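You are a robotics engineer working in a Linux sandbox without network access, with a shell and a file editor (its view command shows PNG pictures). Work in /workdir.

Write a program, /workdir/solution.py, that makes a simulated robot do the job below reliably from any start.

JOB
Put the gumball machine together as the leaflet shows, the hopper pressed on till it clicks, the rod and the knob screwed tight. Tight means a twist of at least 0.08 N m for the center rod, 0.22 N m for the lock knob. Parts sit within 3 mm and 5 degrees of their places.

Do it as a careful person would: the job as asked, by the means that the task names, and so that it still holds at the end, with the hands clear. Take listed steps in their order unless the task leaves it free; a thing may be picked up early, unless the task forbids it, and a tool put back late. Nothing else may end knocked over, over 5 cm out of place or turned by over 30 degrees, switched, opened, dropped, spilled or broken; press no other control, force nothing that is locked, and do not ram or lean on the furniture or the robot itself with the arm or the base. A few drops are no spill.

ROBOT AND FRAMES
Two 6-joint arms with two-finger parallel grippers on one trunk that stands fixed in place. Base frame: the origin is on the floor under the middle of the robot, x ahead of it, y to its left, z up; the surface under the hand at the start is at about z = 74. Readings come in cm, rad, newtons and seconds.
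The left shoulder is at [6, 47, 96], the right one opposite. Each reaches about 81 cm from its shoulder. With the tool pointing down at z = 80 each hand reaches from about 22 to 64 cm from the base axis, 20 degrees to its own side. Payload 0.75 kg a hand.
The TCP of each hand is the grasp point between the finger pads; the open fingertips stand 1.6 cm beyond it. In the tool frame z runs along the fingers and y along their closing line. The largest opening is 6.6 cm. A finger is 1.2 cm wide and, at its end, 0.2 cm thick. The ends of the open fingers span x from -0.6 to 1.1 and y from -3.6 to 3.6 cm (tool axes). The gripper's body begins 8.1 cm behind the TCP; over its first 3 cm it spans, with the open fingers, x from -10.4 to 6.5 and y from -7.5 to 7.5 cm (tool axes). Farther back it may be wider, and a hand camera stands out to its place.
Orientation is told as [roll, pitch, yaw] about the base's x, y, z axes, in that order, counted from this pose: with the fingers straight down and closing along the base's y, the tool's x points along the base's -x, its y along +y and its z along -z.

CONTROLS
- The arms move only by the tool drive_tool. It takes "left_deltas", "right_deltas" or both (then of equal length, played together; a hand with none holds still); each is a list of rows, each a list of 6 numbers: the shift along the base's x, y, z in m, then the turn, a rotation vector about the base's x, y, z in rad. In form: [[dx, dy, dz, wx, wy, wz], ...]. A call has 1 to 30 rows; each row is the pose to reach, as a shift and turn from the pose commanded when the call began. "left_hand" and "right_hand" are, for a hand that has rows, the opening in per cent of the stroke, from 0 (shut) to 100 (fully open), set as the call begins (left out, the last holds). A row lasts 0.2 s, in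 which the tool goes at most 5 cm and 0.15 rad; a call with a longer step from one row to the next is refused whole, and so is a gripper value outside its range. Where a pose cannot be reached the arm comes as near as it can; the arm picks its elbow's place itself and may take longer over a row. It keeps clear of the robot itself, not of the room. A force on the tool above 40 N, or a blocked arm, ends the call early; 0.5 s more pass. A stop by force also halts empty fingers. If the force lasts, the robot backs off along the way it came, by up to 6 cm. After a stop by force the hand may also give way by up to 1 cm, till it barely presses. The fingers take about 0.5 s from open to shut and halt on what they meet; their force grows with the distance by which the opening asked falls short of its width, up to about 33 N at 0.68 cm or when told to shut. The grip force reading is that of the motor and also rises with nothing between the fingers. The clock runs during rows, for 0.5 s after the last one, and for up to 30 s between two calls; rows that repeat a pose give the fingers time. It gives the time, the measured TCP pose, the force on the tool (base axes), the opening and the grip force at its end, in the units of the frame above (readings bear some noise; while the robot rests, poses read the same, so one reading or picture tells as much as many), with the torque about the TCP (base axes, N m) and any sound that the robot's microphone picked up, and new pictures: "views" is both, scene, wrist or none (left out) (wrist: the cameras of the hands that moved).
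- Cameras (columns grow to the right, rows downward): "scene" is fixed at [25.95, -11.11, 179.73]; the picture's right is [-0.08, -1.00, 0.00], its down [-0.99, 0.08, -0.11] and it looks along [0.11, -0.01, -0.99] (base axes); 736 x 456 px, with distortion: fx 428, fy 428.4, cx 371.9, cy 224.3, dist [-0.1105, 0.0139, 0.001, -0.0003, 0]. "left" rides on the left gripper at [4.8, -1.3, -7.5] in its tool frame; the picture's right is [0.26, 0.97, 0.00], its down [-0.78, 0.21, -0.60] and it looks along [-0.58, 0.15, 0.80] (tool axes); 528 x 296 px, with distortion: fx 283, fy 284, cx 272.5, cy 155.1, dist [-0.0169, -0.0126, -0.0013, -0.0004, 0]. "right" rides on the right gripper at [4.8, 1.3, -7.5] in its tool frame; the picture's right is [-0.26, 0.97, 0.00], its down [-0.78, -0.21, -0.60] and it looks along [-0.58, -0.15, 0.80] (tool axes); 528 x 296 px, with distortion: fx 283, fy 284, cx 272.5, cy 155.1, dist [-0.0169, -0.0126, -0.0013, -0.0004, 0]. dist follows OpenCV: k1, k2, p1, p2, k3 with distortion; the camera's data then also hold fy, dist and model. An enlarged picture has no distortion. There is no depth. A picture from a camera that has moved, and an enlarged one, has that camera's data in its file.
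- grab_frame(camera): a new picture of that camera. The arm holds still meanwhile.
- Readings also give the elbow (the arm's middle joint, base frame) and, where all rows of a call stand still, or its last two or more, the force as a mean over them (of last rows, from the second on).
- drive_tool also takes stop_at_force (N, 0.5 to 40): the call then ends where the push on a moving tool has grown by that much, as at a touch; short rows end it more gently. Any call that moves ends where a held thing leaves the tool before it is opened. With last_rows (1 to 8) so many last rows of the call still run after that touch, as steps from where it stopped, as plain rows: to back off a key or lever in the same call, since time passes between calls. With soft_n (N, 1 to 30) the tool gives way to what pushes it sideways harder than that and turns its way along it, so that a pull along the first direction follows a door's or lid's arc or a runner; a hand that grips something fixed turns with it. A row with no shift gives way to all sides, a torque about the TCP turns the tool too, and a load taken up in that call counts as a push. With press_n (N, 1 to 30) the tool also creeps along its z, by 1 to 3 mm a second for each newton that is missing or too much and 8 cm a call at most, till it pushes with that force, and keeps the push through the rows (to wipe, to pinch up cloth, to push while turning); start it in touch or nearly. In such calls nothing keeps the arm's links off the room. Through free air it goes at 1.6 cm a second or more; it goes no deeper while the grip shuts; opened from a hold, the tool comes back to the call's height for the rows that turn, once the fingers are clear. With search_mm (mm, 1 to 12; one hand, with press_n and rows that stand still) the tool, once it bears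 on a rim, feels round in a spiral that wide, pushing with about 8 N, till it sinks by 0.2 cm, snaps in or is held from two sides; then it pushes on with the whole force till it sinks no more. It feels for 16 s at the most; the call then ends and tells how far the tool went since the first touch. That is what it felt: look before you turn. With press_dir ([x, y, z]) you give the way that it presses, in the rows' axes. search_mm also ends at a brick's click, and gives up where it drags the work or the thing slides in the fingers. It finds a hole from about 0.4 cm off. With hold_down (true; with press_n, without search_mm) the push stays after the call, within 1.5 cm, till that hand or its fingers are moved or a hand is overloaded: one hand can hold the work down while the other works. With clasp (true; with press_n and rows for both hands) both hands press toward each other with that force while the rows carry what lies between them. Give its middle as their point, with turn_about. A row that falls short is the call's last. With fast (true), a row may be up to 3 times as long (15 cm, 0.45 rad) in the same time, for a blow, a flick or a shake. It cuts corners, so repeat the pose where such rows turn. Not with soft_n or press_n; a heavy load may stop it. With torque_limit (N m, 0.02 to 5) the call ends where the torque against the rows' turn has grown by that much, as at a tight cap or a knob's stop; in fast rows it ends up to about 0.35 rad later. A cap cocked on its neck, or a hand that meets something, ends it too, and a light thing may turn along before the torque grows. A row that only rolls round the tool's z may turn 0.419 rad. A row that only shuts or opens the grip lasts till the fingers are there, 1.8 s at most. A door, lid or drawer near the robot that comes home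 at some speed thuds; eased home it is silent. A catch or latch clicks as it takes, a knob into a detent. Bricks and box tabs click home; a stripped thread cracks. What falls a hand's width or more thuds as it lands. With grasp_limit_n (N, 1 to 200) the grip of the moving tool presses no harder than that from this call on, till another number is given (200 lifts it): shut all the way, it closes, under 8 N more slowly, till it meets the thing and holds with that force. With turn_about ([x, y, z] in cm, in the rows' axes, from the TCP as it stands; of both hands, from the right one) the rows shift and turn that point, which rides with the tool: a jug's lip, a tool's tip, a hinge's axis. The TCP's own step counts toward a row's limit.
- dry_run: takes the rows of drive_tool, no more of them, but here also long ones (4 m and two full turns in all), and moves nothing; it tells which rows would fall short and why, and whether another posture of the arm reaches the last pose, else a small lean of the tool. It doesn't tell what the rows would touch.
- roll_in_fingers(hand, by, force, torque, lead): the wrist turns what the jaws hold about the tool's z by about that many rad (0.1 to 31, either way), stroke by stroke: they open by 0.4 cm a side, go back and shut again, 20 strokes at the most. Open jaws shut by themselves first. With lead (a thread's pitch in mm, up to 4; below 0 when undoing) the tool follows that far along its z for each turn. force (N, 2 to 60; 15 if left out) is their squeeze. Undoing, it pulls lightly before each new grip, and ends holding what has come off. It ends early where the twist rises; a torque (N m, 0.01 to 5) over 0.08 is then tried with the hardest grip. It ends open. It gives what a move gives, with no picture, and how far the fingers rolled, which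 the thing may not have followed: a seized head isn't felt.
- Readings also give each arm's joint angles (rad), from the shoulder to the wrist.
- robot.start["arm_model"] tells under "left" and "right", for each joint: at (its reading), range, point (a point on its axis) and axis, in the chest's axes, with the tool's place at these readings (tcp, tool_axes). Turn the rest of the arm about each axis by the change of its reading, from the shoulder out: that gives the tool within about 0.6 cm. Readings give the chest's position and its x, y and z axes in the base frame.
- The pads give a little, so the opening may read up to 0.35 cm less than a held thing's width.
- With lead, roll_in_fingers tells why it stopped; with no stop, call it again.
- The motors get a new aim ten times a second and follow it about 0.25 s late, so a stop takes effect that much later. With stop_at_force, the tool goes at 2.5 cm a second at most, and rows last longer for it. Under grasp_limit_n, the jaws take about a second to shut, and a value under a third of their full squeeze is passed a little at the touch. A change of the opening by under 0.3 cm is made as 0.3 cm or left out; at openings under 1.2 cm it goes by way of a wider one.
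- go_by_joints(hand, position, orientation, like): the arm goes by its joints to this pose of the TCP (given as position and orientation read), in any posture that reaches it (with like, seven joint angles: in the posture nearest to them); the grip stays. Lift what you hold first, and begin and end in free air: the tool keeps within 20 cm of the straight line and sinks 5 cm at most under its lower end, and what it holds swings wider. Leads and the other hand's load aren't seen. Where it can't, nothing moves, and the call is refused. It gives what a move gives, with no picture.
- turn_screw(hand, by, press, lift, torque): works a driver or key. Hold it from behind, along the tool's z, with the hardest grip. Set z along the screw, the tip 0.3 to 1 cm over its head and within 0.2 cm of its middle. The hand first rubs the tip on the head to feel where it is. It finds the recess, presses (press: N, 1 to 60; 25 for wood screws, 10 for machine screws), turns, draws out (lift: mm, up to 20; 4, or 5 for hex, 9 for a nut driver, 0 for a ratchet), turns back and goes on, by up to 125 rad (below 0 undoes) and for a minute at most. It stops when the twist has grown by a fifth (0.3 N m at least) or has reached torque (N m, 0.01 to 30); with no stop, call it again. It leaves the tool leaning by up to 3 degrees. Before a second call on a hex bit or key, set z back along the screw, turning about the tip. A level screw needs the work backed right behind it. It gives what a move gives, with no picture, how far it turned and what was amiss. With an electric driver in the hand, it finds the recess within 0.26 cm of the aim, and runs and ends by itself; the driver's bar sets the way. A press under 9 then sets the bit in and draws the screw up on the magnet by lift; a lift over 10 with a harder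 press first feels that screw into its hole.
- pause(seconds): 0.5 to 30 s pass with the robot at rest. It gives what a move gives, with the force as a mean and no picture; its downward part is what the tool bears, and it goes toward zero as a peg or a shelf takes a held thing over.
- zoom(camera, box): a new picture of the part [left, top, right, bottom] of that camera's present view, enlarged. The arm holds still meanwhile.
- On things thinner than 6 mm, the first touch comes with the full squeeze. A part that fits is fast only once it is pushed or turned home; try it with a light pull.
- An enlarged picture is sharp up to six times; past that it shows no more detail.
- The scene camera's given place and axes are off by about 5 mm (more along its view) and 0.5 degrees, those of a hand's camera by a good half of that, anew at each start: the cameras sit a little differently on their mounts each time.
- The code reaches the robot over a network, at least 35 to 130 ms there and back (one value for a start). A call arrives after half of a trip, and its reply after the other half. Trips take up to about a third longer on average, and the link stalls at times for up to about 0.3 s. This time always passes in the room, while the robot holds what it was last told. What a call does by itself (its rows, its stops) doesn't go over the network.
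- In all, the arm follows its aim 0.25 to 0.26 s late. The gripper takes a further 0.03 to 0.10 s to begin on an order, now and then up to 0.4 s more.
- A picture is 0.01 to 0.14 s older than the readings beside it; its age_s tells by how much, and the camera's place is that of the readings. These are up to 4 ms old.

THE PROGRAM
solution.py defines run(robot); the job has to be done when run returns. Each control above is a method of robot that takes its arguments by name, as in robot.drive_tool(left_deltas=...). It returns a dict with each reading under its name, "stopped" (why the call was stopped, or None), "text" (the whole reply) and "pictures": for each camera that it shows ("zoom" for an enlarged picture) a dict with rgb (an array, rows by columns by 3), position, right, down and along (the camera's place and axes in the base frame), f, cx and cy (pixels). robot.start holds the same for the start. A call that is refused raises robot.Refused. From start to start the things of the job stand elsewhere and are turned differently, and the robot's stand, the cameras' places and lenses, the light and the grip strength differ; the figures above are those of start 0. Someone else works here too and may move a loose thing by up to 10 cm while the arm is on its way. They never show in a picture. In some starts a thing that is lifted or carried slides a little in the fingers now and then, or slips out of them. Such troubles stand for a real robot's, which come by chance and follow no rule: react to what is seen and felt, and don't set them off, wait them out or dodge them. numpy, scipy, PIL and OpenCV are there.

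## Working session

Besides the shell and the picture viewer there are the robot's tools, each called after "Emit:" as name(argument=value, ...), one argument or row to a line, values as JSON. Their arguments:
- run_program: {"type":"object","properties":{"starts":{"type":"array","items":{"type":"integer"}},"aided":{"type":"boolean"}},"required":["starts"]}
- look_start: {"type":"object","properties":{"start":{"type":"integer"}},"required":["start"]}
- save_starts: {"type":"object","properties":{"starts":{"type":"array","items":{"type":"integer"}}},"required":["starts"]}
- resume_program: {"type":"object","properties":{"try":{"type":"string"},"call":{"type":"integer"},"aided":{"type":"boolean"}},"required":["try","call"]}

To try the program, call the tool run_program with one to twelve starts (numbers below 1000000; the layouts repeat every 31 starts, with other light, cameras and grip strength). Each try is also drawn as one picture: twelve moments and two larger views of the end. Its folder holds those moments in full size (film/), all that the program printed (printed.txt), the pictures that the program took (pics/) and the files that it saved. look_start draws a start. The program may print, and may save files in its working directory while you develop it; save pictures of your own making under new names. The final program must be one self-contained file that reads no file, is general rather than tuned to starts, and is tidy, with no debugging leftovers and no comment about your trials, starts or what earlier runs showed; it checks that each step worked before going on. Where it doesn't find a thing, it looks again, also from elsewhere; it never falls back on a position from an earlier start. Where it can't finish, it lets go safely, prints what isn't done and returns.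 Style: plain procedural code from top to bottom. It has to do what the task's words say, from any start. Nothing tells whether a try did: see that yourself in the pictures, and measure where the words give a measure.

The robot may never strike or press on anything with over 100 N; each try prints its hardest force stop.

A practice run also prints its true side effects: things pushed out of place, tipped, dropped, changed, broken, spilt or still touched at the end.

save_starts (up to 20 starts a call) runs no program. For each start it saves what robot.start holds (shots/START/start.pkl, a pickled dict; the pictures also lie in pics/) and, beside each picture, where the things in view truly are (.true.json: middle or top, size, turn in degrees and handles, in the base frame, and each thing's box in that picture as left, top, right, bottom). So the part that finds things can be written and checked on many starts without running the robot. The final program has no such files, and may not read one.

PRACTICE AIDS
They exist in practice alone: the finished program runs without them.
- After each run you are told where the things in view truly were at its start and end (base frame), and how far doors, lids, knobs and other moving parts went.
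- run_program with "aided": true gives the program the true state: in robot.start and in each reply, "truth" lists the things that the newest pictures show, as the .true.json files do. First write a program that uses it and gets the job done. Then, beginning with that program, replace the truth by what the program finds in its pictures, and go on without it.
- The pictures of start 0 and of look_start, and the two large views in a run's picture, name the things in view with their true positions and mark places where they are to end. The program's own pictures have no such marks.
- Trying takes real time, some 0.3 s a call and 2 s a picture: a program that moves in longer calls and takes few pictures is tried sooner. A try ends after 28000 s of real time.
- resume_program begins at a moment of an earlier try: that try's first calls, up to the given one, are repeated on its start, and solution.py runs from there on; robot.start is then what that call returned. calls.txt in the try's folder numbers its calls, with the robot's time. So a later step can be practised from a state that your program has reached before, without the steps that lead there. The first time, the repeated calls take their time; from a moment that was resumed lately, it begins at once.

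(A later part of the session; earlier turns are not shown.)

```bash
cd /workdir; cat src/a_geometry* src/b_parts*
```

```text
"""Puts the gumball machine together.

Every part has a small 3-D model. The edges of these models are matched in the pictures, and one Kalman filter
keeps the places of the parts, the hands and the cameras. Lengths are in cm, angles in rad.
"""
import cv2
import numpy as np
from scipy.spatial import ConvexHull
from scipy.spatial.transform import Rotation

HANDS = ("left", "right")
TABLE_Z = 74.0
UP = np.array([0.0, 0.0, 1.0])
PLAIN, RED, BLACK, STEEL, GOLD, WHITE, BLUE, GLASS, FINGER = range(9)


# ---------------------------------------------------------------- poses (4 x 4 matrices)

def turn(vector):
    return cv2.Rodrigues(np.array(vector, float))[0]


def turn_vector(rot):
    return Rotation.from_matrix(rot).as_rotvec()


def pose(place=(0, 0, 0), rot=None, yaw=0.0):
    out = np.eye(4)
    out[:3, :3] = turn([0, 0, yaw]) if rot is None else rot
    out[:3, 3] = place
    return out


def inverse(t):
    return pose(-t[:3, :3].T @ t[:3, 3], t[:3, :3].T)


def apply(t, points):
    return np.asarray(points, float) @ t[:3, :3].T + t[:3, 3]


def twist(step, pivot=np.zeros(3)):
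    """The motion that turns by step[3:] about the pivot and then shifts by step[:3]."""
    rot = turn(step[3:])
    return pose(pivot - rot @ pivot + step[:3], rot)


def difference(a, b):
    """The shift and the turn that lead from pose b to pose a."""
    return np.r_[a[:3, 3] - b[:3, 3], turn_vector(a[:3, :3] @ b[:3, :3].T)]


def yaw_of(t):
    return float(np.arctan2(t[1, 0] - t[0, 1], t[0, 0] + t[1, 1]))


def tilt_of(t):
    return float(np.arccos(np.clip(t[2, 2], -1, 1)))


def wrap(angle, period=2 * np.pi):
    return (angle + period / 2) % period - period / 2


def length(vector):
    return float(np.linalg.norm(vector))


def ramp(value, zero, one):
    return np.clip((value - zero) / (one - zero), 0, 1)


# ---------------------------------------------------------------- the arms

SHOULDER = {"left": np.array([6.0, 47.0, 96.0]), "right": np.array([6.0, -47.0, 96.0])}
LINKS = np.array([[0, 0, 0], [6, 0, 30], [0, 0, 30], [0, 0, 0], [0, 0, 0], [0, 0, 20.0]])
AXES = np.array([[0, 0, 1], [0, 1, 0], [0, 1, 0], [0, 0, 1], [0, 1, 0], [0, 0, 1.0]])
DOWN = np.diag([-1.0, 1, -1])


def forward(hand, joints):
    """The tool's pose at these joint angles, and how it shifts and turns with each of them."""
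    rot, place, axes, places = np.eye(3), SHOULDER[hand], [], []
    for angle, axis, link in zip(joints, AXES, LINKS):
        axes.append(rot @ axis)
        places.append(place)
        rot = rot @ turn(axis * angle)
        place = place + rot @ link
    return pose(place, rot), np.vstack([np.cross(axes, place - np.array(places)).T, np.array(axes).T])


def wrist_of(hand, tool):
    return tool[:3, 3] - LINKS[5, 2] * tool[:3, 2] - SHOULDER[hand]


def joints_for(hand, tool):
    wrist = wrist_of(hand, tool)
    upper, fore, span = length(LINKS[1]), length(LINKS[2]), length(wrist)
    crook = np.arctan2(LINKS[1, 0], LINKS[1, 2])
    bend = np.arccos(np.clip((span ** 2 - upper ** 2 - fore ** 2) / (2 * upper * fore), -1, 1))
    heading = np.arctan2(wrist[1], wrist[0])
    pitch = np.arctan2(length(wrist[:2]), wrist[2]) - np.arctan2(fore * np.sin(bend), upper + fore * np.cos(bend))
    m = (turn([0, 0, heading]) @ turn([0, pitch + bend, 0])).T @ tool[:3, :3]
    return np.array([heading, pitch - crook, bend + crook, np.arctan2(m[1, 2], m[0, 2]),
                     np.arccos(np.clip(m[2, 2], -1, 1)), np.arctan2(m[2, 1], -m[2, 0])])


def read_pose(reply, hand):
    return pose(reply[hand + "_position"], Rotation.from_euler("xyz", reply[hand + "_orientation"]).as_matrix() @ DOWN)


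# ---------------------------------------------------------------- meshes

def loft(loops, colour, closed=False):
    """A solid through counter-clockwise loops of equal length, listed bottom, outside, top."""
    loops = np.array(loops, float)
    count, n = loops.shape[:2]
    faces = [[k * n + i, k * n + (i + 1) % n, (k + 1) % count * n + (i + 1) % n, (k + 1) % count * n + i]
             for k in range(count - (not closed)) for i in range(n)]
    if not closed:
        faces += [list(range(n - 1, -1, -1)), list(range((count - 1) * n, count * n))]
    return {"points": loops.reshape(-1, 3), "faces": faces, "colours": [colour] * len(faces)}


def lathe(profile, colour, closed=False, sides=40):
    angles = np.arange(sides) * 2 * np.pi / sides
    return loft([[(r * np.cos(a), r * np.sin(a), z) for a in angles] for r, z in profile], colour, closed)


def prism(outline, low, high, colour):
    return loft([[(x, y, z) for x, y in outline] for z in (low, high)], colour)


def rectangle(x0, x1, y0, y1, z):
    return [(x0, y0, z), (x1, y0, z), (x1, y1, z), (x0, y1, z)]


def block(x0, x1, y0, y1, low, high, colour):
    return loft([rectangle(x0, x1, y0, y1, z) for z in (low, high)], colour)


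def oblong(x, y, z, cut):
    """A level rectangle of these half sizes with its corners cut."""
    return [(a, b, z) for a, b in [(x, cut - y), (x, y - cut), (x - cut, y), (cut - x, y),
                                   (-x, y - cut), (-x, cut - y), (cut - x, -y), (x - cut, -y)]]


def moved(piece, t):
    return dict(piece, points=apply(t, piece["points"]))


def mesh(*pieces):
    """Joins pieces and lists their face normals and their edges with the two faces at each."""
    points, faces, colours = np.zeros((0, 3)), [], []
    for piece in pieces:
        faces += [np.array(face) + len(points) for face in piece["faces"]]
        points = np.vstack([points, piece["points"]])
        colours += piece["colours"]
    normals = np.array([np.cross(points[f], points[np.roll(f, -1)]).sum(0) for f in faces])
    normals /= np.linalg.norm(normals, axis=1, keepdims=True) + 1e-12
    owner = {(a, b): k for k, f in enumerate(faces) for a, b in zip(f, np.roll(f, -1))}
    edges = np.array([(a, b, k, owner[b, a]) for (a, b), k in owner.items() if a < b])
    middle = (points.min(0) + points.max(0)) / 2
    return {"points": points, "faces": faces, "normals": normals, "edges": edges, "colours": np.array(colours),
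            "first": np.array([f[0] for f in faces]), "middle": middle,
            "radius": np.linalg.norm(points - middle, axis=1).max(),
            "sharp": (normals[edges[:, 2]] * normals[edges[:, 3]]).sum(1) < 0.8}


# ---------------------------------------------------------------- the parts (origin in the middle of the foot)

def base_mesh():
    out, inner, slot, floor, rail = 5.2, 4.62, 2.29, 4.19, 4.73
    walls = [(slot, -out), (out, -out), (out, out), (-out, out), (-out, -out), (-slot, -out), (-slot, -inner),
             (-inner, -inner), (-inner, inner), (inner, inner), (inner, -inner), (slot, -inner)]
    return mesh(loft([oblong(6.4, 6.4, 0.05, 0.15), oblong(6.4, 6.4, 0.92, 0.15), oblong(6.21, 6.21, 1.11, 0.1)], RED),
                block(-out, out, -out, out, 1.11, floor, RED), prism(walls, floor, 9.0, RED),
                block(-slot, slot, -out, -inner, floor, 4.48, RED),
                block(2.75, 2.98, -1.41, 3.0, floor, rail, RED), block(-2.98, -2.75, -1.41, 3.0, floor, rail, RED),
                block(-2.05, 2.05, -2.05, -1.82, floor, rail, RED), block(-2.05, 2.05, 3.29, 3.51, floor, rail, RED),
                block(-1.5, 1.5, -5.75, -out, 1.4, 3.85, STEEL))


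def cup_mesh():
    return mesh(loft([oblong(2.5, 2.4, 0, 0.15), oblong(2.5, 2.4, 3.8, 0.15), oblong(2.29, 2.19, 3.8, 0.05),
                      oblong(2.29, 2.19, 0.2, 0.05)], BLACK))


def mechanism_mesh():
    half = [(2.8, -0.74), (2.8, -0.39), (2.17, -0.39), (2.17, 0.39), (2.75, 0.39), (2.75, 1.53)]
    return mesh(prism(half + [(-x, y) for x, y in half[::-1]], 0, 4.5, STEEL),
                block(-1.67, 1.67, -2.04, -1.28, 1.47, 2.06, GOLD), block(-1.28, 1.28, -0.7, -0.48, 4.4, 4.51, BLACK))


def hopper_mesh():
    return mesh(block(-5.2, 5.2, -5.2, 5.2, 0.55, 1.08, RED),
                lathe([(3.62, 1.08), (3.9, 1.08), (3.9, 2.6), (3.75, 2.93), (3.62, 2.93)], RED, True),
                lathe([(0.48, 1.08), (0.48, 3.67)], RED, sides=16), lathe([(0.3, 3.67), (0.3, 5.0)], STEEL, sides=16))


def wheel_mesh():
    return mesh(lathe([(3.04, 0), (3.4, 0), (3.4, 0.89), (3.04, 0.89)], WHITE, True),
                lathe([(0.55, 0), (1.07, 0), (1.07, 2.5), (0.55, 2.5)], WHITE, True, 24),
                *[moved(block(1.0, 3.06, -0.2, 0.2, 0, 0.89, WHITE), pose(yaw=k * np.pi / 3)) for k in range(6)])


def plate_mesh():
    angles = np.linspace(0, 0.99, 6)
    blade = [(3.4 * np.cos(a), 3.4 * np.sin(a)) for a in angles] + [(1.5 * np.cos(a), 1.5 * np.sin(a)) for a in angles[::-1]]
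    return mesh(lathe([(1.22, 0), (1.7, 0), (1.7, 1.6), (1.22, 1.6)], BLUE, True, 32),
                *[moved(prism(blade, 0, 0.34, BLUE), pose(yaw=k * 2 * np.pi / 3)) for k in range(3)])


def rod_mesh():
    return mesh(lathe([(0.8, 0), (0.8, 7.0)], STEEL, sides=6), lathe([(0.3, 7.0), (0.3, 11.0)], STEEL, sides=16))


def stand_mesh():
    return mesh(loft([oblong(2.6, 2.6, 0, 0.08), oblong(2.6, 2.6, 2.5, 0.08), oblong(1.04, 1.04, 2.5, 0.01),
                      oblong(1.04, 1.04, 0.4, 0.01)], BLACK))


def globe_mesh():
    ball = [(5.98 * np.cos(a), 4.8 + 4.95 * np.sin(a)) for a in np.linspace(-0.66, 0.74, 12)]
    return mesh(lathe([(4.0, 1.25), (4.0, 0), (4.3, 0), (4.3, 1.25)] + ball + [(3.85, 8.55), (3.85, 9.6), (3.6, 9.6), (3.6, 8.55)],
                      GLASS, sides=48))


def ring_mesh():
    return mesh(lathe([(4.0, 0), (4.4, 0), (4.4, 1.2), (3.32, 1.2), (3.32, 0.78), (4.0, 0.78)], BLACK, True, 48))


def lid_mesh():
    return mesh(lathe([(0.39, 0), (4.85, 0), (4.85, 0.25), (4.38, 0.96), (1.585, 1.79), (1.585, 3.1), (0.39, 3.1)],
                      RED, True, 48))


def knob_mesh():
    return mesh(lathe([(1.38, 0), (1.38, 1.4), (1.22, 1.75), (0.61, 2.1)], GOLD, sides=24))


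def finger_mesh(opening, whole):
    """Both fingers in the tool's frame: their wedges alone, or whole."""
    sections = [(-3.3, -2.24, 1.46, 0.5, 2.33), (1.5, -0.5, 0.5, 0.0, 0.16)]
    if whole:
        sections = [(-6.2, -3.3, 2.7, 0.8, 2.9), (-5.2, -3.0, 2.8, 0.7, 2.9), (-4.0, -2.55, 2.2, 0.58, 2.6)] + sections
    spans = lambda side, near, far: sorted((side * (opening / 2 + near), side * (opening / 2 + far)))
    return mesh(*[loft([rectangle(TIP_X + x0, TIP_X + x1, *spans(side, near, far), z) for z, x0, x1, near, far in sections], FINGER)
                  for side in (1, -1)])


TIP_X = 0.35
HOPPER_PLUG = mesh(block(-4.5, 4.5, -2.5, 2.5, 0, 0.55, RED))
MESHES = {"base": base_mesh(), "cup": cup_mesh(), "mechanism": mechanism_mesh(), "hopper": hopper_mesh(),
          "wheel": wheel_mesh(), "plate": plate_mesh(), "rod": rod_mesh(), "globe": globe_mesh(), "ring": ring_mesh(),
          "lid": lid_mesh(), "knob": knob_mesh(), "stand": stand_mesh()}
```

```bash
cd /workdir; cat src/b_parts* | head -5; ls -la src; cat src/b_*.py src/c_*.py
```

```text
# ---------------------------------------------------------------- the parts (origin in the middle of the foot)

def base_mesh():
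    out, inner, slot, floor, rail = 5.2, 4.62, 2.29, 4.19, 4.73
    walls = [(slot, -out), (out, -out), (out, out), (-out, out), (-out, -out), (-slot, -out), (-slot, -inner),
total 120
drwxr-xr-x 2 agent agent  4096 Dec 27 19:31 .
drwxr-xr-x 8 agent agent  4096 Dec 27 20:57 ..
-rw-r--r-- 1 agent agent  6286 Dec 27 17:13 a_geometry.py
-rw-r--r-- 1 agent agent  4475 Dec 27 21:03 b_parts.py
-rw-r--r-- 1 agent agent 13121 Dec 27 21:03 c_pictures.py
-rw-r--r-- 1 agent agent  8634 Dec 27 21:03 d_filter.py
-rw-r--r-- 1 agent agent  8423 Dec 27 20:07 d_finding.py
-rw-r--r-- 1 agent agent 11655 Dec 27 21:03 e_moving.py
-rw-r--r-- 1 agent agent  7417 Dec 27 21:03 f_handling.py
-rw-r--r-- 1 agent agent 14108 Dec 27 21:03 f_planning.py
-rw-r--r-- 1 agent agent 11422 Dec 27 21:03 g_fitting.py
-rw-r--r-- 1 agent agent  3975 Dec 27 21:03 h_screwing.py
-rw-r--r-- 1 agent agent  2267 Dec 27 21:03 i_main.py
# ---------------------------------------------------------------- the parts (origin in the middle of the foot)

def base_mesh():
    out, inner, slot, floor, rail = 5.2, 4.62, 2.29, 4.19, 4.73
    walls = [(slot, -out), (out, -out), (out, out), (-out, out), (-out, -out), (-slot, -out), (-slot, -inner),
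             (-inner, -inner), (-inner, inner), (inner, inner), (inner, -inner), (slot, -inner)]
    return mesh(loft([oblong(6.4, 6.4, 0.05, 0.15), oblong(6.4, 6.4, 0.92, 0.15), oblong(6.21, 6.21, 1.11, 0.1)], RED),
                block(-out, out, -out, out, 1.11, floor, RED), prism(walls, floor, 9.0, RED),
                block(-slot, slot, -out, -inner, floor, 4.48, RED),
                block(2.75, 2.98, -1.41, 3.0, floor, rail, RED), block(-2.98, -2.75, -1.41, 3.0, floor, rail, RED),
                block(-2.05, 2.05, -2.05, -1.82, floor, rail, RED), block(-2.05, 2.05, 3.29, 3.51, floor, rail, RED),
                block(-1.5, 1.5, -5.75, -out, 1.4, 3.85, STEEL))


def cup_mesh():
    return mesh(loft([oblong(2.5, 2.4, 0, 0.15), oblong(2.5, 2.4, 3.8, 0.15), oblong(2.29, 2.19, 3.8, 0.05),
                      oblong(2.29, 2.19, 0.2, 0.05)], BLACK))


def mechanism_mesh():
    half = [(2.8, -0.74), (2.8, -0.39), (2.17, -0.39), (2.17, 0.39), (2.75, 0.39), (2.75, 1.53)]
    return mesh(prism(half + [(-x, y) for x, y in half[::-1]], 0, 4.5, STEEL),
                block(-1.67, 1.67, -2.04, -1.28, 1.47, 2.06, GOLD), block(-1.28, 1.28, -0.7, -0.48, 4.4, 4.51, BLACK))


def hopper_mesh():
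    return mesh(block(-5.2, 5.2, -5.2, 5.2, 0.55, 1.08, RED),
                lathe([(3.62, 1.08), (3.9, 1.08), (3.9, 2.6), (3.75, 2.93), (3.62, 2.93)], RED, True),
                lathe([(0.48, 1.08), (0.48, 3.67)], RED, sides=16), lathe([(0.3, 3.67), (0.3, 5.0)], STEEL, sides=16))


def wheel_mesh():
    return mesh(lathe([(3.04, 0), (3.4, 0), (3.4, 0.89), (3.04, 0.89)], WHITE, True),
                lathe([(0.55, 0), (1.07, 0), (1.07, 2.5), (0.55, 2.5)], WHITE, True, 24),
                *[moved(block(1.0, 3.06, -0.2, 0.2, 0, 0.89, WHITE), pose(yaw=k * np.pi / 3)) for k in range(6)])


def plate_mesh():
    angles = np.linspace(0, 0.99, 6)
    blade = [(3.4 * np.cos(a), 3.4 * np.sin(a)) for a in angles] + [(1.5 * np.cos(a), 1.5 * np.sin(a)) for a in angles[::-1]]
    return mesh(lathe([(1.22, 0), (1.7, 0), (1.7, 1.6), (1.22, 1.6)], BLUE, True, 32),
                *[moved(prism(blade, 0, 0.34, BLUE), pose(yaw=k * 2 * np.pi / 3)) for k in range(3)])


def rod_mesh():
    return mesh(lathe([(0.8, 0), (0.8, 7.0)], STEEL, sides=6), lathe([(0.3, 7.0), (0.3, 11.0)], STEEL, sides=16))


def stand_mesh():
    return mesh(loft([oblong(2.6, 2.6, 0, 0.08), oblong(2.6, 2.6, 2.5, 0.08), oblong(1.04, 1.04, 2.5, 0.01),
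                      oblong(1.04, 1.04, 0.4, 0.01)], BLACK))


def globe_mesh():
    ball = [(5.98 * np.cos(a), 4.8 + 4.95 * np.sin(a)) for a in np.linspace(-0.66, 0.74, 12)]
    return mesh(lathe([(4.0, 1.25), (4.0, 0), (4.3, 0), (4.3, 1.25)] + ball + [(3.85, 8.55), (3.85, 9.6), (3.6, 9.6), (3.6, 8.55)],
                      GLASS, sides=48))


def ring_mesh():
    return mesh(lathe([(4.0, 0), (4.4, 0), (4.4, 1.2), (3.32, 1.2), (3.32, 0.78), (4.0, 0.78)], BLACK, True, 48))


def lid_mesh():
    return mesh(lathe([(0.39, 0), (4.85, 0), (4.85, 0.25), (4.38, 0.96), (1.585, 1.79), (1.585, 3.1), (0.39, 3.1)],
                      RED, True, 48))


def knob_mesh():
    return mesh(lathe([(1.38, 0), (1.38, 1.4), (1.22, 1.75), (0.61, 2.1)], GOLD, sides=24))


def finger_mesh(opening, whole):
    """Both fingers in the tool's frame: their wedges alone, or whole."""
    sections = [(-3.3, -2.24, 1.46, 0.5, 2.33), (1.5, -0.5, 0.5, 0.0, 0.16)]
    if whole:
        sections = [(-6.2, -3.3, 2.7, 0.8, 2.9), (-5.2, -3.0, 2.8, 0.7, 2.9), (-4.0, -2.55, 2.2, 0.58, 2.6)] + sections
    spans = lambda side, near, far: sorted((side * (opening / 2 + near), side * (opening / 2 + far)))
    return mesh(*[loft([rectangle(TIP_X + x0, TIP_X + x1, *spans(side, near, far), z) for z, x0, x1, near, far in sections], FINGER)
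                  for side in (1, -1)])


TIP_X = 0.35
HOPPER_PLUG = mesh(block(-4.5, 4.5, -2.5, 2.5, 0, 0.55, RED))
MESHES = {"base": base_mesh(), "cup": cup_mesh(), "mechanism": mechanism_mesh(), "hopper": hopper_mesh(),
          "wheel": wheel_mesh(), "plate": plate_mesh(), "rod": rod_mesh(), "globe": globe_mesh(), "ring": ring_mesh(),
          "lid": lid_mesh(), "knob": knob_mesh(), "stand": stand_mesh()}


# ---------------------------------------------------------------- pictures

SHADES = np.array([[170, 170, 170], [130, 25, 30], [35, 35, 35], [170, 170, 170], [170, 130, 40], [170, 170, 170],
                   [35, 70, 130], [170, 170, 170], [25, 25, 25]], np.float32)


def camera_pose(picture):
    u, _, vt = np.linalg.svd(np.array([picture["right"], picture["down"], picture["along"]], float).T)
    return pose(picture["position"], u @ vt)


def make_view(picture, camera):
    """A picture without distortion, with its lens and with how much each pixel looks like each material."""
    rgb, f, cx, cy = picture["rgb"], picture["f"], picture["cx"], picture["cy"]
    if picture.get("dist") is not None:
        lens = np.array([[f, 0, cx], [0, picture.get("fy", f), cy], [0, 0, 1.0]])
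        plain = np.array([[f, 0, cx], [0, f, cy], [0, 0, 1.0]])
        maps = cv2.initUndistortRectifyMap(lens, np.array(picture["dist"], float), None, plain, rgb.shape[1::-1], cv2.CV_32FC1)
        rgb = cv2.remap(rgb, *maps, cv2.INTER_CUBIC, borderMode=cv2.BORDER_REPLICATE)
    image = cv2.GaussianBlur(rgb.astype(np.float32), (0, 0), 0.8)
    r, g, b = image.transpose(2, 0, 1)
    gold = ramp((g - b) / (g + b + 20), 0.16, 0.3)
    red = ramp((r - g) / (r + g + 20), 0.08, 0.22) * (1 - gold)
    blue = ramp((b - r) / (b + r + 20), 0.08, 0.25)
    grey, bright = 1 - np.maximum(np.maximum(red, gold), blue), image.max(2)
    black, anything = grey * ramp(bright, 135, 85), np.ones_like(r)
    looks = np.array([anything, red, black, anything, gold, grey * ramp(bright, 35, 70), blue, anything, black])
    return {"rgb": rgb, "image": image, "looks": looks, "camera": camera, "pose": camera_pose(picture), "f": f,
            "centre": np.array([cx, cy], float), "size": np.array(rgb.shape[1::-1])}


def pixels(view, points):
    local = apply(inverse(view["pose"]), points)
    return local[..., :2] / np.maximum(local[..., 2:], 0.3) * view["f"] + view["centre"]


def on_level(view, uv, z):
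    """Where the rays through these pixels meet the level z."""
    flat = (np.asarray(uv, float) - view["centre"]) / view["f"]
    ray = np.concatenate([flat, np.ones(flat.shape[:-1] + (1,))], -1) @ view["pose"][:3, :3].T
    return view["pose"][:3, 3] + ray * (z - view["pose"][2, 3]) / ray[..., 2:]


def render(view, things):
    """Which face shows at each pixel (0: none), and each face's plane, normal, material and thing."""
    width, height = view["size"]
    nearness, index = np.zeros((height, width), np.float32), np.zeros((height, width), np.int32)
    planes, normals, colours, owners = [np.zeros((1, 3))], [np.zeros((1, 3))], [[PLAIN]], [[-1]]
    count, (cx, cy), f = 1, view["centre"], view["f"]
    xs, ys = np.arange(width, dtype=np.float32), np.arange(height, dtype=np.float32)[:, None]
    to_pixels = np.array([[1 / f, 0, -cx / f], [0, 1 / f, -cy / f], [0, 0, 1]])
    for number, (shape, place) in enumerate(things):
        local = inverse(view["pose"]) @ place
        points, normal = apply(local, shape["points"]), shape["normals"] @ local[:3, :3].T
        offset = (normal * points[shape["first"]]).sum(1)
        plane = normal / np.minimum(offset, -1e-6)[:, None] @ to_pixels
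        uv = np.clip(points[:, :2] / np.maximum(points[:, 2:], 0.3) * f + view["centre"], -3e4, 3e4)
        fine = np.round(uv * 16).astype(np.int32)
        for k in np.flatnonzero((offset < -1e-3) & (shape["colours"] != GLASS)):
            face = shape["faces"][k]
            x0, y0, w, h = cv2.boundingRect(fine[face] >> 4)
            x1, y1, x0, y0 = min(x0 + w + 1, width), min(y0 + h + 1, height), max(x0, 0), max(y0, 0)
            if x1 <= x0 or y1 <= y0:
                continue
            mask = np.zeros((y1 - y0, x1 - x0), np.uint8)
            cv2.fillPoly(mask, [fine[face] - np.int32([x0 * 16, y0 * 16])], 1, shift=4)
            a, b, c = plane[k].tolist()
            near = np.minimum(a * xs[x0:x1] + (b * ys[y0:y1] + c), 1 / max(points[face, 2].min(), 0.3))
            mask = mask.view(bool) & (near > nearness[y0:y1, x0:x1])
            nearness[y0:y1, x0:x1][mask] = near[mask]
            index[y0:y1, x0:x1][mask] = count + k
        count += len(plane)
        planes.append(plane)
        normals.append(normal)
        colours.append(shape["colours"])
        owners.append([number] * len(plane))
    return {"index": index, "nearness": nearness, "planes": np.vstack(planes), "normals": np.vstack(normals),
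            "colours": np.concatenate(colours), "owners": np.concatenate(owners)}


def edge_normals(view, points, ways):
    way = pixels(view, points + 0.01 * ways) - pixels(view, points)
    return way[:, ::-1] * [1, -1] / (np.linalg.norm(way, axis=1, keepdims=True) + 1e-9)


def edge_samples(view, shape, place, others, margin=5):
    """Points on the edges of a thing that the camera should see, with their directions and the materials beside them."""
    drawn = render(view, [(shape, place)] + others)
    points = apply(place, shape["points"])
    facing = ((shape["normals"] @ place[:3, :3].T) * (view["pose"][:3, 3] - points[shape["first"]])).sum(1) > 0
    a, b, f1, f2 = shape["edges"].T
    glass = shape["colours"][0] == GLASS
    edges = np.flatnonzero((facing[f1] != facing[f2]) | (shape["sharp"] & (facing[f1] | glass)))
    corners = pixels(view, points)
    sizes = np.minimum(np.linalg.norm(corners[a[edges]] - corners[b[edges]], axis=1), 2000)
    sizes /= np.clip(sizes.sum() / 500, 2, 5)
    ends = np.cumsum(sizes)
    marks = np.arange(0.5, ends[-1])
    which = np.searchsorted(ends, marks)
    share, edges = 1 - (ends[which] - marks) / sizes[which], edges[which]
    ways = points[b[edges]] - points[a[edges]]
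    points = points[a[edges]] + ways * share[:, None]
    ways /= np.linalg.norm(ways, axis=1, keepdims=True)
    uv, depth = pixels(view, points), apply(inverse(view["pose"]), points)[:, 2]
    keep = ((uv > 5) & (uv < view["size"] - 6)).all(1) & (depth > 2)
    uv, normals = np.clip(uv, 5, view["size"] - 6), edge_normals(view, points, ways)
    at = lambda picture, spots: picture[tuple(np.round(spots).astype(int).T[::-1])]
    sides = [at(drawn["index"], uv + side * normals) for side in (-2, 2)]
    gaps = [1 / np.maximum((drawn["planes"][s, :2] * uv).sum(1) + drawn["planes"][s, 2], 1e-4) - depth for s in sides]
    colours = np.column_stack([drawn["colours"][s] for s in sides])
    cover = np.where(drawn["owners"][drawn["index"]] > 0, drawn["nearness"], 0).astype(np.float32)
    keep &= np.minimum(*gaps) > -0.25
    keep &= at(cv2.erode(drawn["nearness"], np.ones((3, 3), np.uint8)), uv) * (depth - 0.25) < 1
    keep &= at(cv2.dilate(cover, np.ones((2 * margin + 1,) * 2, np.uint8)), uv) * (depth - 0.6) < 1
    keep &= (((drawn["normals"][sides[0]] * drawn["normals"][sides[1]]).sum(1) < 0.85) | (np.abs(gaps[0] - gaps[1]) > 0.2)
             | (colours[:, 0] != colours[:, 1]) | glass)
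    keep &= ~np.isin(colours, (BLACK, FINGER)).all(1) | (colours == BLACK).all(1)
    return {"points": points[keep], "ways": ways[keep], "colours": colours[keep], "edges": edges[keep], "share": share[keep]}


def edge_merit(view, colours, before, after, step):
    """How well each colour step (0 to 1) suits an edge with these materials at the pixels before and after it."""
    spot = lambda uv: np.clip(uv + 0.5, 0, view["size"] - 1).astype(int).T[::-1]
    (v0, u0), (v1, u1) = spot(before), spot(after)
    looks = view["looks"][colours[:, 0], v0, u0] * view["looks"][colours[:, 1], v1, u1]
    if step is None:
        step = view["image"][v1, u1] - view["image"][v0, u0]
    else:
        step = step.swapaxes(0, 1)
    size = np.sqrt((step * step).sum(-1))
    wrong = (step * (SHADES[colours[:, 1]] - SHADES[colours[:, 0]])).sum(-1) < 0
    half = np.where(colours[:, 0] == colours[:, 1], 10, np.where(SHADES[colours[:, 0], 1] == SHADES[colours[:, 1], 1], 12, 30))
    return (size / (size + half) * (0.1 + 0.9 * looks) * (1 - 0.8 * wrong)).T


def match_edges(view, edges, width):
    """For each edge point: its normal, how far along that the picture's edge lies, and the merit of the match."""
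    uv, normals = pixels(view, edges["points"]), edge_normals(view, edges["points"], edges["ways"])
    reach = int(2.5 * width) + 2
    line = uv[:, None] + np.arange(-reach - 1, reach + 2)[None, :, None] * normals[:, None]
    shade = 0
    for side in (-1.5, 0, 1.5):
        spots = (line + side * (normals[:, ::-1] * [1, -1])[:, None]).astype(np.float32)
        shade = shade + cv2.remap(view["image"], spots[..., 0], spots[..., 1], cv2.INTER_LINEAR, borderMode=cv2.BORDER_REPLICATE) / 3
    step, line = shade[:, 2:] - shade[:, :-2], line[:, 1:-1]
    size, offsets = np.linalg.norm(step, axis=2), np.arange(-reach, reach + 1)
    merit = edge_merit(view, edges["colours"], line - 2.5 * normals[:, None], line + 2.5 * normals[:, None], step * 1.6)
    merit = merit[:, 1:-1] * (size[:, 1:-1] > size[:, :-2]) * (size[:, 1:-1] >= size[:, 2:])
    merit *= np.exp(-0.5 * (offsets[1:-1] / width) ** 2)
    rows, best = np.arange(len(uv)), merit.argmax(1)
    a, b, c = (size[rows, best + k] for k in range(3))
    return normals, offsets[best + 1] + np.clip((a - c) / (2 * (a - 2 * b + c) - 1e-6), -0.5, 0.5), merit[rows, best]


def pixel_rates(view, points, normals, pivot):
    """How far each point's image moves along its normal for a small shift and turn about the pivot."""
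    local = apply(inverse(view["pose"]), points)
    rate = np.column_stack([normals, -(normals * local[:, :2]).sum(1) / local[:, 2]]) * view["f"] / local[:, 2:]
    rate = rate @ view["pose"][:3, :3].T
    return np.hstack([rate, np.cross(points - pivot, rate)])


def shifted(edges, motion):
    return dict(edges, points=apply(motion, edges["points"]), ways=edges["ways"] @ motion[:3, :3].T)


def search_pose(view, edges, pivot, doubt):
    """A few distinct steps, drawn from the doubt about a thing's pose, that bring its edges near those in the picture."""
    few = slice(None, None, 1 + len(edges["points"]) // 130)
    points, colours = edges["points"][few], edges["colours"][few]
    uv, normals = pixels(view, points), edge_normals(view, points, edges["ways"][few])
    root = np.linalg.cholesky(doubt)
    rates = np.stack([pixel_rates(view, points, np.tile(axis, (len(uv), 1)), pivot) for axis in np.eye(2)], 1) @ root
    _, spread, axes = np.linalg.svd(rates.reshape(-1, 6) / np.sqrt(len(uv)), full_matrices=False)
    rates, root = rates @ axes.T, root @ axes.T
    if spread[0] < 1.5:
        return [np.zeros(6)]
    gap = 2.0
    while np.prod(1 + 3 * spread / gap) > 1500:
        gap *= 1.2
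    random = np.random.default_rng(0)
    draws = random.normal(size=(int(np.prod(1 + 3 * spread / gap) * 2) + 100, 6)) * 1.3 * np.minimum(spread / gap, 1)
    for narrowing in range(4):
        spots = uv[:, None] + (rates @ draws.T).transpose(0, 2, 1)
        merit = edge_merit(view, colours, spots - gap * normals[:, None], spots + gap * normals[:, None], None)
        order = np.argsort((draws ** 2).sum(1) / 250 - merit.mean(0))[:300]
        best = []
        while len(order) and len(best) < (8, 6, 4, 3)[narrowing]:
            best.append(draws[order[0]])
            order = order[np.linalg.norm((draws[order] - best[-1]) * spread, axis=1) > 1.5 * gap]
        draws = np.vstack([best] + [draw + random.normal(size=(60, 6)) * np.minimum(0.45 * gap / spread, 0.7) for draw in best])
        gap = max(2.0, 0.6 * gap)
    return [root @ draw for draw in best]


def refine_pose(view, edges, pivot, doubt, step, widths):
    """Fits edge points to the picture. Gives the step, what the picture tells about it, and the merit of the fit."""
    for width in widths:
        now = shifted(edges, twist(step, pivot))
        normals, offsets, merit = match_edges(view, now, width)
        rates = pixel_rates(view, now["points"], normals, pivot + step[:3])
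        blur = 0.02 * view["f"] / length(pivot - view["pose"][:3, 3])
        weights = merit / (0.15 * width ** 2 + blur ** 2) * min(0.3, 40 / len(merit))
        told = rates.T @ (rates * weights[:, None])
        pull = rates.T @ (weights * offsets) + told @ step
        step = np.linalg.solve(told + np.linalg.inv(doubt), pull)
    return {"step": step, "told": told, "pull": pull, "merit": merit.mean(), "count": len(merit),
            "surprise": step @ np.linalg.solve(doubt, step)}


def fit_pose(view, shape, place, doubt, others):
    """Where a thing lies in a picture, as a step about its middle from the expected place; None if it is out of sight."""
    pivot = apply(place, shape["middle"])
    edges = edge_samples(view, shape, place, others)
    if len(edges["points"]) < 15:
        return None
    fits = [refine_pose(view, edges, pivot, doubt, step, (3, 3, 2, 2, 1.5)) for step in search_pose(view, edges, pivot, doubt)]
    step = max(fits, key=lambda fit: fit["merit"] - fit["surprise"] / 250)["step"]
    edges = edge_samples(view, shape, twist(step, pivot) @ place, others)
    if len(edges["points"]) < 15:
        return None
    return refine_pose(view, shifted(edges, inverse(twist(step, pivot))), pivot, doubt, step, (2, 2, 1.5, 1.5, 1.5))
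```

```bash
cd /workdir; cat src/d_*.py
```

```text
# ---------------------------------------------------------------- the filter: frames that hang on one another

FRAMES = ["table", "scene", "left", "right", "left eye", "right eye", "left joints", "right joints"] + list(MESHES)
SLOT = {name: slice(6 * k, 6 * k + 6) for k, name in enumerate(FRAMES)}
SAG = np.array([0.07, 0.07, 0.07, 0.0035, 0.0035, 0.0035])


def new_world(robot):
    start = robot.start
    world = {"robot": robot, "reply": start, "parent": dict.fromkeys(MESHES, "table"), "local": {},
             "doubt": np.eye(6 * len(FRAMES)) * 1e-8, "offsets": {}, "read": {}, "mount": {}, "aim": {}, "bias": {}, "way": {}, "lens": {}, "held": {}, "seats": {}, "shift": np.zeros(3), "stuck": set(), "heard": "", "idle twists": []}
    set_frame(world, "table", None, pose([0, 0, TABLE_Z]), [0, 0, 0.15, 0, 0, 0])
    set_frame(world, "scene", None, camera_pose(start["pictures"]["scene"]), [0.5, 0.5, 1.0, 0.009, 0.009, 0.009])
    for hand in HANDS:
        world["read"][hand] = read_pose(start, hand)
        world["aim"][hand] = joints_for(hand, pose(start[hand + "_position"], DOWN))
        world["mount"][hand] = inverse(world["read"][hand]) @ camera_pose(start["pictures"][hand])
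        world["offsets"][hand], world["bias"][hand], world["way"][hand] = np.zeros((3, 6))
        loosen(world, hand + " joints", [0.008, 0.012, 0.012, 0.035, 0.035, 0.05])
        set_frame(world, hand, None, pose(), SAG)
        set_frame(world, hand + " eye", hand, world["mount"][hand], [0.35, 0.35, 0.35, 0.005, 0.005, 0.005])
    for camera, picture in start["pictures"].items():
        world["lens"][camera] = dict(picture, size=np.array(picture["rgb"].shape[1::-1]))
    return world


def set_frame(world, name, parent, local, spread):
    world["parent"][name], world["local"][name] = parent, local
    world["doubt"][SLOT[name]] = 0
    world["doubt"][:, SLOT[name]] = 0
    loosen(world, name, spread)


def loosen(world, name, spread):
    world["doubt"][SLOT[name], SLOT[name]] += np.diag(np.square(spread) + 1e-8)


def arm_state(world, hand):
    """The tool's pose with the joints' zero errors put right, and how it changes with them."""
    joints = joints_for(hand, world["read"][hand])
    true, rates = forward(hand, joints + world["offsets"][hand])
    return true @ inverse(forward(hand, joints)[0]) @ world["read"][hand], rates


def placed(world, name):
    parent, local = world["parent"][name], world["local"][name]
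    if name in HANDS:
        return arm_state(world, name)[0] @ local
    return local if parent is None else placed(world, parent) @ local


def rates_of(world, name, pivot):
    """How a frame shifts at the pivot, and turns, with each number of the filter's state."""
    rates = np.zeros((6, 6 * len(FRAMES)))
    while name is not None:
        place = placed(world, name)
        carry = np.eye(6)
        carry[:3, 3:] = np.cross(np.eye(3), pivot - place[:3, 3]).T
        rates[:, SLOT[name]] = carry @ np.kron(np.eye(2), place[:3, :3])
        if name in HANDS:
            rates[:, SLOT[name + " joints"]] = carry @ arm_state(world, name)[1]
        name = world["parent"][name]
    return rates


def learn(world, rates, told, pull):
    """Takes in a measurement of rates @ state, given by its information matrix and vector."""
    gain = world["doubt"] @ rates.T @ np.linalg.inv(np.eye(len(told)) + told @ rates @ world["doubt"] @ rates.T)
    step = gain @ pull
    doubt = world["doubt"] - gain @ told @ rates @ world["doubt"]
    world["doubt"] = (doubt + doubt.T) / 2
    for name in world["local"]:
        world["local"][name] = world["local"][name] @ twist(step[SLOT[name]])
    for hand in HANDS:
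        world["offsets"][hand] = world["offsets"][hand] + step[SLOT[hand + " joints"]]


def hang(world, name, parent):
    """Hangs a frame on another one, leaving its place and what is known about that as they are."""
    place = placed(world, name)
    change = np.eye(6 * len(FRAMES))
    change[SLOT[name]] = np.kron(np.eye(2), place[:3, :3].T) @ (rates_of(world, name, place[:3, 3])
                                                               - rates_of(world, parent, place[:3, 3]))
    world["doubt"] = change @ world["doubt"] @ change.T
    world["parent"][name], world["local"][name] = parent, inverse(placed(world, parent)) @ place


def note_reading(world, hand, reading):
    """Takes in a new reading of a hand's pose; the farther it has moved, the less is known of its sag."""
    step = difference(reading, world["read"][hand])
    world["read"][hand] = reading
    kept = np.exp(-(length(step[:3]) + 20 * length(step[3:])) / 25)
    world["local"][hand] = twist(kept * difference(world["local"][hand], pose()))
    world["doubt"][SLOT[hand]] *= kept
    world["doubt"][:, SLOT[hand]] *= kept
    loosen(world, hand, SAG * np.sqrt(1 - kept ** 2))


def call(world, control, **arguments):
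    reply = getattr(world["robot"], control)(**arguments)
    world["heard"] += str(reply.get("heard") or "")
    if "right_position" in reply:
        world["reply"] = reply
        for hand in HANDS:
            note_reading(world, hand, read_pose(reply, hand))
    return reply


# ---------------------------------------------------------------- looking

def eye_of(camera):
    return camera if camera == "scene" else camera + " eye"


def opening(world, hand):
    return world["reply"][hand + "_gripper_width"]


def snap(world, camera, points=None):
    """A new picture, enlarged on these points if any are given."""
    if points is None:
        view = make_view(call(world, "grab_frame", camera=camera)["pictures"][camera], camera)
    else:
        view = make_view(call(world, "zoom", camera=camera, box=box_round(world, camera, points))["pictures"]["zoom"], camera)
    if camera in HANDS:
        note_reading(world, camera, view["pose"] @ inverse(world["mount"][camera]))
    view["pose"] = placed(world, eye_of(camera))
    return view


def box_round(world, camera, points):
    lens = world["lens"][camera]
    local = apply(inverse(placed(world, eye_of(camera))), points)
    flat = local[:, :2] / np.maximum(local[:, 2:], 1)
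    uv = np.clip(flat * (1 + lens["dist"][0] * np.minimum((flat ** 2).sum(1, keepdims=True), 1)) * lens["f"]
                 + [lens["cx"], lens["cy"]], 0, lens["size"])
    half = lens["size"] / 2 * np.clip(((uv.max(0) - uv.min(0) + 16) / lens["size"]).max(), 1 / 6, 0.98)
    middle = np.clip((uv.min(0) + uv.max(0)) / 2, half, lens["size"] - half)
    return [int(value) for value in np.r_[middle - half, middle + half]]


def outline(world, name, extra=0.0):
    """Points all round a part, pushed outward by the extra distance."""
    shape = MESHES[name]
    spokes = shape["points"][::1 + len(shape["points"]) // 100] - shape["middle"]
    return apply(placed(world, name), shape["middle"] + spokes * (1 + extra / np.linalg.norm(spokes, axis=1, keepdims=True)))


def in_the_way(world, view, name, shape, place):
    """The other things that show near a thing in a picture."""
    things = [(MESHES[other], placed(world, other)) for other in MESHES if other != name and other in world["local"]]
    eye = view["pose"][:3, 3]

    def cone(thing):
        way = apply(thing[1], thing[0]["middle"]) - eye
        return way / length(way), np.arcsin(min(thing[0]["radius"] / length(way), 1))

    way, width = cone((shape, place))
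    things = [thing for thing in things if np.arccos(np.clip(cone(thing)[0] @ way, -1, 1)) < cone(thing)[1] + width]
    return things + [(finger_mesh(opening(world, hand), True), placed(world, hand)) for hand in HANDS if hand != name]


def measure(world, view, name):
    """Fits a part, or a hand's fingers, to a picture, without changing what is known."""
    view["pose"], place = placed(world, eye_of(view["camera"])), placed(world, name)
    shape = finger_mesh(opening(world, name), False) if name in HANDS else MESHES[name]
    pivot = apply(place, shape["middle"])
    rates = rates_of(world, name, pivot) - rates_of(world, eye_of(view["camera"]), pivot)
    doubt = rates @ world["doubt"] @ rates.T + 1e-8 * np.eye(6)
    fit = fit_pose(view, shape, place, doubt, [] if name in HANDS else in_the_way(world, view, name, shape, place))
    return fit and dict(fit, rates=rates)


def observe(world, view, name):
    """Learns from a picture where a thing is. Tells whether it was seen."""
    fit = measure(world, view, name)
    seen = fit is not None and fit["merit"] > LEAST_MERIT.get(name, 0.24) and fit["surprise"] < 40
    if seen:
        learn(world, fit["rates"], fit["told"], fit["pull"])
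    return seen


LEAST_MERIT = {"globe": 0.15, "rod": 0.2, "cup": 0.2}


# ---------------------------------------------------------------- finding the parts on the table

CELL = 0.25
GRID = np.mgrid[16:80:CELL, -62:42:CELL, TABLE_Z:TABLE_Z + 1][..., 0].transpose(1, 2, 0)
# For each part as seen from above: its material, the height and the two radii at which that shows, and after
# how many degrees of turn it looks the same.
SIGNS = {"base": (RED, 4, 0, 7.2, 360), "lid": (RED, 1, 0, 4.8, 0), "hopper": (RED, 1.1, 0, 6.0, 90), "ring": (BLACK, 1, 3.3, 4.4, 0),
         "plate": (BLUE, 0.5, 1.2, 3.2, 120), "knob": (GOLD, 1.2, 0, 1.3, 0), "globe": (GLASS, 5, 3.8, 5.8, 0),
         "cup": (BLACK, 2.5, 0, 2.7, 180), "stand": (BLACK, 1.8, 1.2, 2.8, 90), "wheel": (WHITE, 0.9, 0, 3.4, 60),
         "mechanism": (STEEL, 2.5, 0, 2.3, 360)}
SURE_MERIT = {"globe": 0.32, "knob": 0.32, "stand": 0.2}
ROD_IN_STAND = pose([0, 0, 0.4])
LOOKOUTS = [("right", 28, -25, 0.2), ("left", 28, 15, -0.2), ("right", 45, -42, 1.2), ("left", 45, 30, -1.2)]


def from_above(view, layer, height):
    uv = pixels(view, GRID + UP * height).astype(np.float32)
    return cv2.remap(layer, uv[..., 0], uv[..., 1], cv2.INTER_LINEAR)


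def bare_table(view):
    """How much each pixel looks like the table's top."""
    shade = np.log(view["image"] + 8)
    middle = from_above(view, shade, 0)[(np.abs(GRID[..., 0] - 45) < 17) & (np.abs(GRID[..., 1] + 10) < 27)]
    table = np.median(middle[middle[:, 0] > 0], axis=0)
    for allowed in (1.6, 1.0):
        off = shade - table
        bright = off.mean(2)
        bare = (ramp(np.linalg.norm(off - bright[..., None], axis=2) / allowed, 0.07, 0.035)
                * ramp(bright / allowed, -0.35, -0.2) * ramp(bright / allowed, 0.18, 0.1)).astype(np.float32)
        weight = cv2.GaussianBlur(bare, (0, 0), 25)[..., None]
        table = (cv2.GaussianBlur(shade * bare[..., None], (0, 0), 25) + 0.05 * table) / (weight + 0.05)
    return bare


def ring_mean(layer, inner, outer):
    reach = int(outer / CELL) + 1
    radii = np.hypot(*np.mgrid[-reach:reach + 1, -reach:reach + 1]) * CELL
    kernel = ((radii >= inner) & (radii <= outer)).astype(np.float32)
    return cv2.filter2D(layer, -1, kernel / kernel.sum(), borderType=cv2.BORDER_CONSTANT)


def likely_spots(view, bare, name, taken):
    """Places where the table shows a patch of a part's size and colour, with their scores, the likeliest first."""
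    material, height, inner, outer, _ = SIGNS[name]
    looks = view["looks"][material] if material in (RED, BLUE, GOLD) else 1 - view["looks"][[RED, BLUE]].max(0)
    if material in (BLACK, WHITE, GLASS):
        dark = ramp(view["image"].mean(2) / np.average(view["image"].mean(2), weights=bare + 1e-6), 0.75, 0.55)
        looks = looks * (dark if material == BLACK else 1 - 0.7 * dark)
    patch, around = from_above(view, (looks * (1 - bare)).astype(np.float32), height), from_above(view, bare, height)
    score = (ring_mean(patch, inner, outer) - ring_mean(patch, outer + 0.6, outer + 1.8)) * (0.3 + ring_mean(around, outer + 1, outer + 3))
    for thing in taken:
        score[sideways_gap(thing, GRID) < 0.4 * outer] = 0
    spots = []
    while score.max() > 0.15 and len(spots) < 5:
        spots.append((score.max(), GRID.reshape(-1, 3)[score.argmax()]))
        score[np.linalg.norm(GRID - spots[-1][1], axis=2) < outer + 2] = 0
    return spots


def try_spot(view, name, spot, riders):
    """The merit and the pose of the best fit of a part near a spot, in whatever turn. The riders stand in or on it."""
    period, fits = SIGNS[name][4], [(0.0, pose(spot))]
    doubt = np.diag(np.square([0.7, 0.7, 0.2, 0.005, 0.005, 0.15 if period else 0.001]))
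    for yaw in np.radians(range(0, max(period, 1), 30)):
        place = pose(spot, yaw=yaw)
        fit = fit_pose(view, MESHES[name], place, doubt, [(shape, place @ local) for shape, local in riders])
        if fit:
            fits.append((fit["merit"], twist(fit["step"], apply(place, MESHES[name]["middle"])) @ place))
    print("   tried", name, spot, np.round([fit[0] for fit in fits[1:]], 2))  # DBG
    return max(fits, key=lambda fit: fit[0])


def riders_of(world, name):
    if name == "stand":
        return [(MESHES["rod"], ROD_IN_STAND)]
    return [(MESHES[other], inverse(placed(world, name)) @ placed(world, other)) for other in machine(world)[1:] if name == "base"]


def search(world, camera, names):
    """Searches all that a camera sees for these parts. Gives the names of those that it didn't find."""
    view, missing = overview(world, camera), list(names)
    bare = bare_table(view)
    for name in names:
        best, size = (0.0,), SIGNS[name][3] + 2
        for score, spot in likely_spots(view, bare, name, obstacles(world, missing + (machine(world) if name == "base" else []))):
            if 0.75 * score > best[0]:
                close = snap(world, camera, spot + np.mgrid[-size:size:2j, -size:size:2j, 0:BODIES[name][3]:2j].reshape(3, -1).T)
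                merit, place = try_spot(close, name, spot, riders_of(world, name))
                if merit > SURE_MERIT.get(name, 0.36) and score * merit > best[0]:
                    best = (score * merit, place, close)
        if best[0]:
            set_frame(world, name, "table", pose(best[1][:3, 3] * [1, 1, 0], yaw=yaw_of(best[1])), [0.1, 0.1, 0, 0, 0, 0.03])
            fit = measure(world, best[2], name)
            if fit:
                loosen(world, name, [10, 10, 0, 0, 0, 0.1])
                learn(world, fit["rates"], fit["told"], fit["pull"])
                missing.remove(name)
    return missing


def overview(world, camera):
    return snap(world, camera, None if camera in HANDS else np.mgrid[21:75:2j, -56:36:2j, TABLE_Z:TABLE_Z + 1].reshape(3, -1).T)


def find(world, names):
    """Looks for parts from above and then, as long as any is missing, with the hands' cameras from several sides."""
    for hand in HANDS:
        park(world, hand)
    missing = search(world, "scene", names)
    for hand, x, y, yaw in LOOKOUTS:
        if missing:
            glide(world, hand, [pose([x, y, 108], turn([0, 0, yaw]) @ DOWN)], width=FULL_OPENING)
            missing = search(world, hand, missing)
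            park(world, hand)
    if missing and search(world, "scene", missing):
        raise Trouble("not found: " + ", ".join(missing))


def survey(world):
    """Finds all parts, and ties what the camera above sees to what the right hand sees."""
    find(world, list(SIGNS))
    stand = world["local"]["stand"]
    set_frame(world, "rod", "stand", ROD_IN_STAND @ pose(yaw=wrap(yaw_of(stand), np.pi / 2) - yaw_of(stand)), [0.1, 0.1, 0, 0.01, 0.01, 0.05])
    hang(world, "rod", "table")
    view = overview(world, "scene")
    bare = bare_table(view)
    mark_out(world, from_above(view, bare, 0) > 0.5)
    for hand in HANDS:
        calibrate(world, hand)
    travel(world, "right", view_pose(world, "right", "base", 0.4))
    look_at(world, "right", "base", 3.0)
    look_at(world, "right", "base")
    mark_out(world, from_above(dict(view, pose=placed(world, "scene")), bare, 0) > 0.5)


def mark_out(world, bare):
    """Takes for the place to work in what lies between the parts, and the bare table within the box round them."""
    points = np.vstack([footprint(name, placed(world, name)) for name in BODIES])
    sides = ConvexHull(points[:, :2]).equations
    between = (GRID[..., :2] @ sides[:, :2].T + sides[:, 2]).max(-1) < 0
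    boxed = ((GRID > points.min(0)) & (GRID < points.max(0)))[..., :2].all(-1)
    world["area"] = CELL * cv2.distanceTransform((between | boxed & bare).astype(np.uint8), cv2.DIST_L2, 5)
    world["back"] = max(points[:, 0].max() + 1.5, placed(world, "stand")[0, 3] + 10)


def review(world):
    """Checks from above that the loose parts still are where they were, and finds those that aren't."""
    for hand in HANDS:
        park(world, hand)
    view, lost = overview(world, "scene"), []
    there = lambda fit, name: fit is not None and fit["merit"] > SURE_MERIT.get(name, 0.36) and fit["surprise"] < 40
    for name in SIGNS:
        if name != "stand" and world["parent"][name] == "table":
            loosen(world, name, [0.05, 0.05, 0, 0, 0, 0.005])
            if not (there(measure(world, view, name), name)
                    or there(measure(world, snap(world, "scene", outline(world, name, 2)), name), name)):
                lost.append(name)
    if lost:
        print("   lost", lost)  # DBG
        find(world, lost)
```

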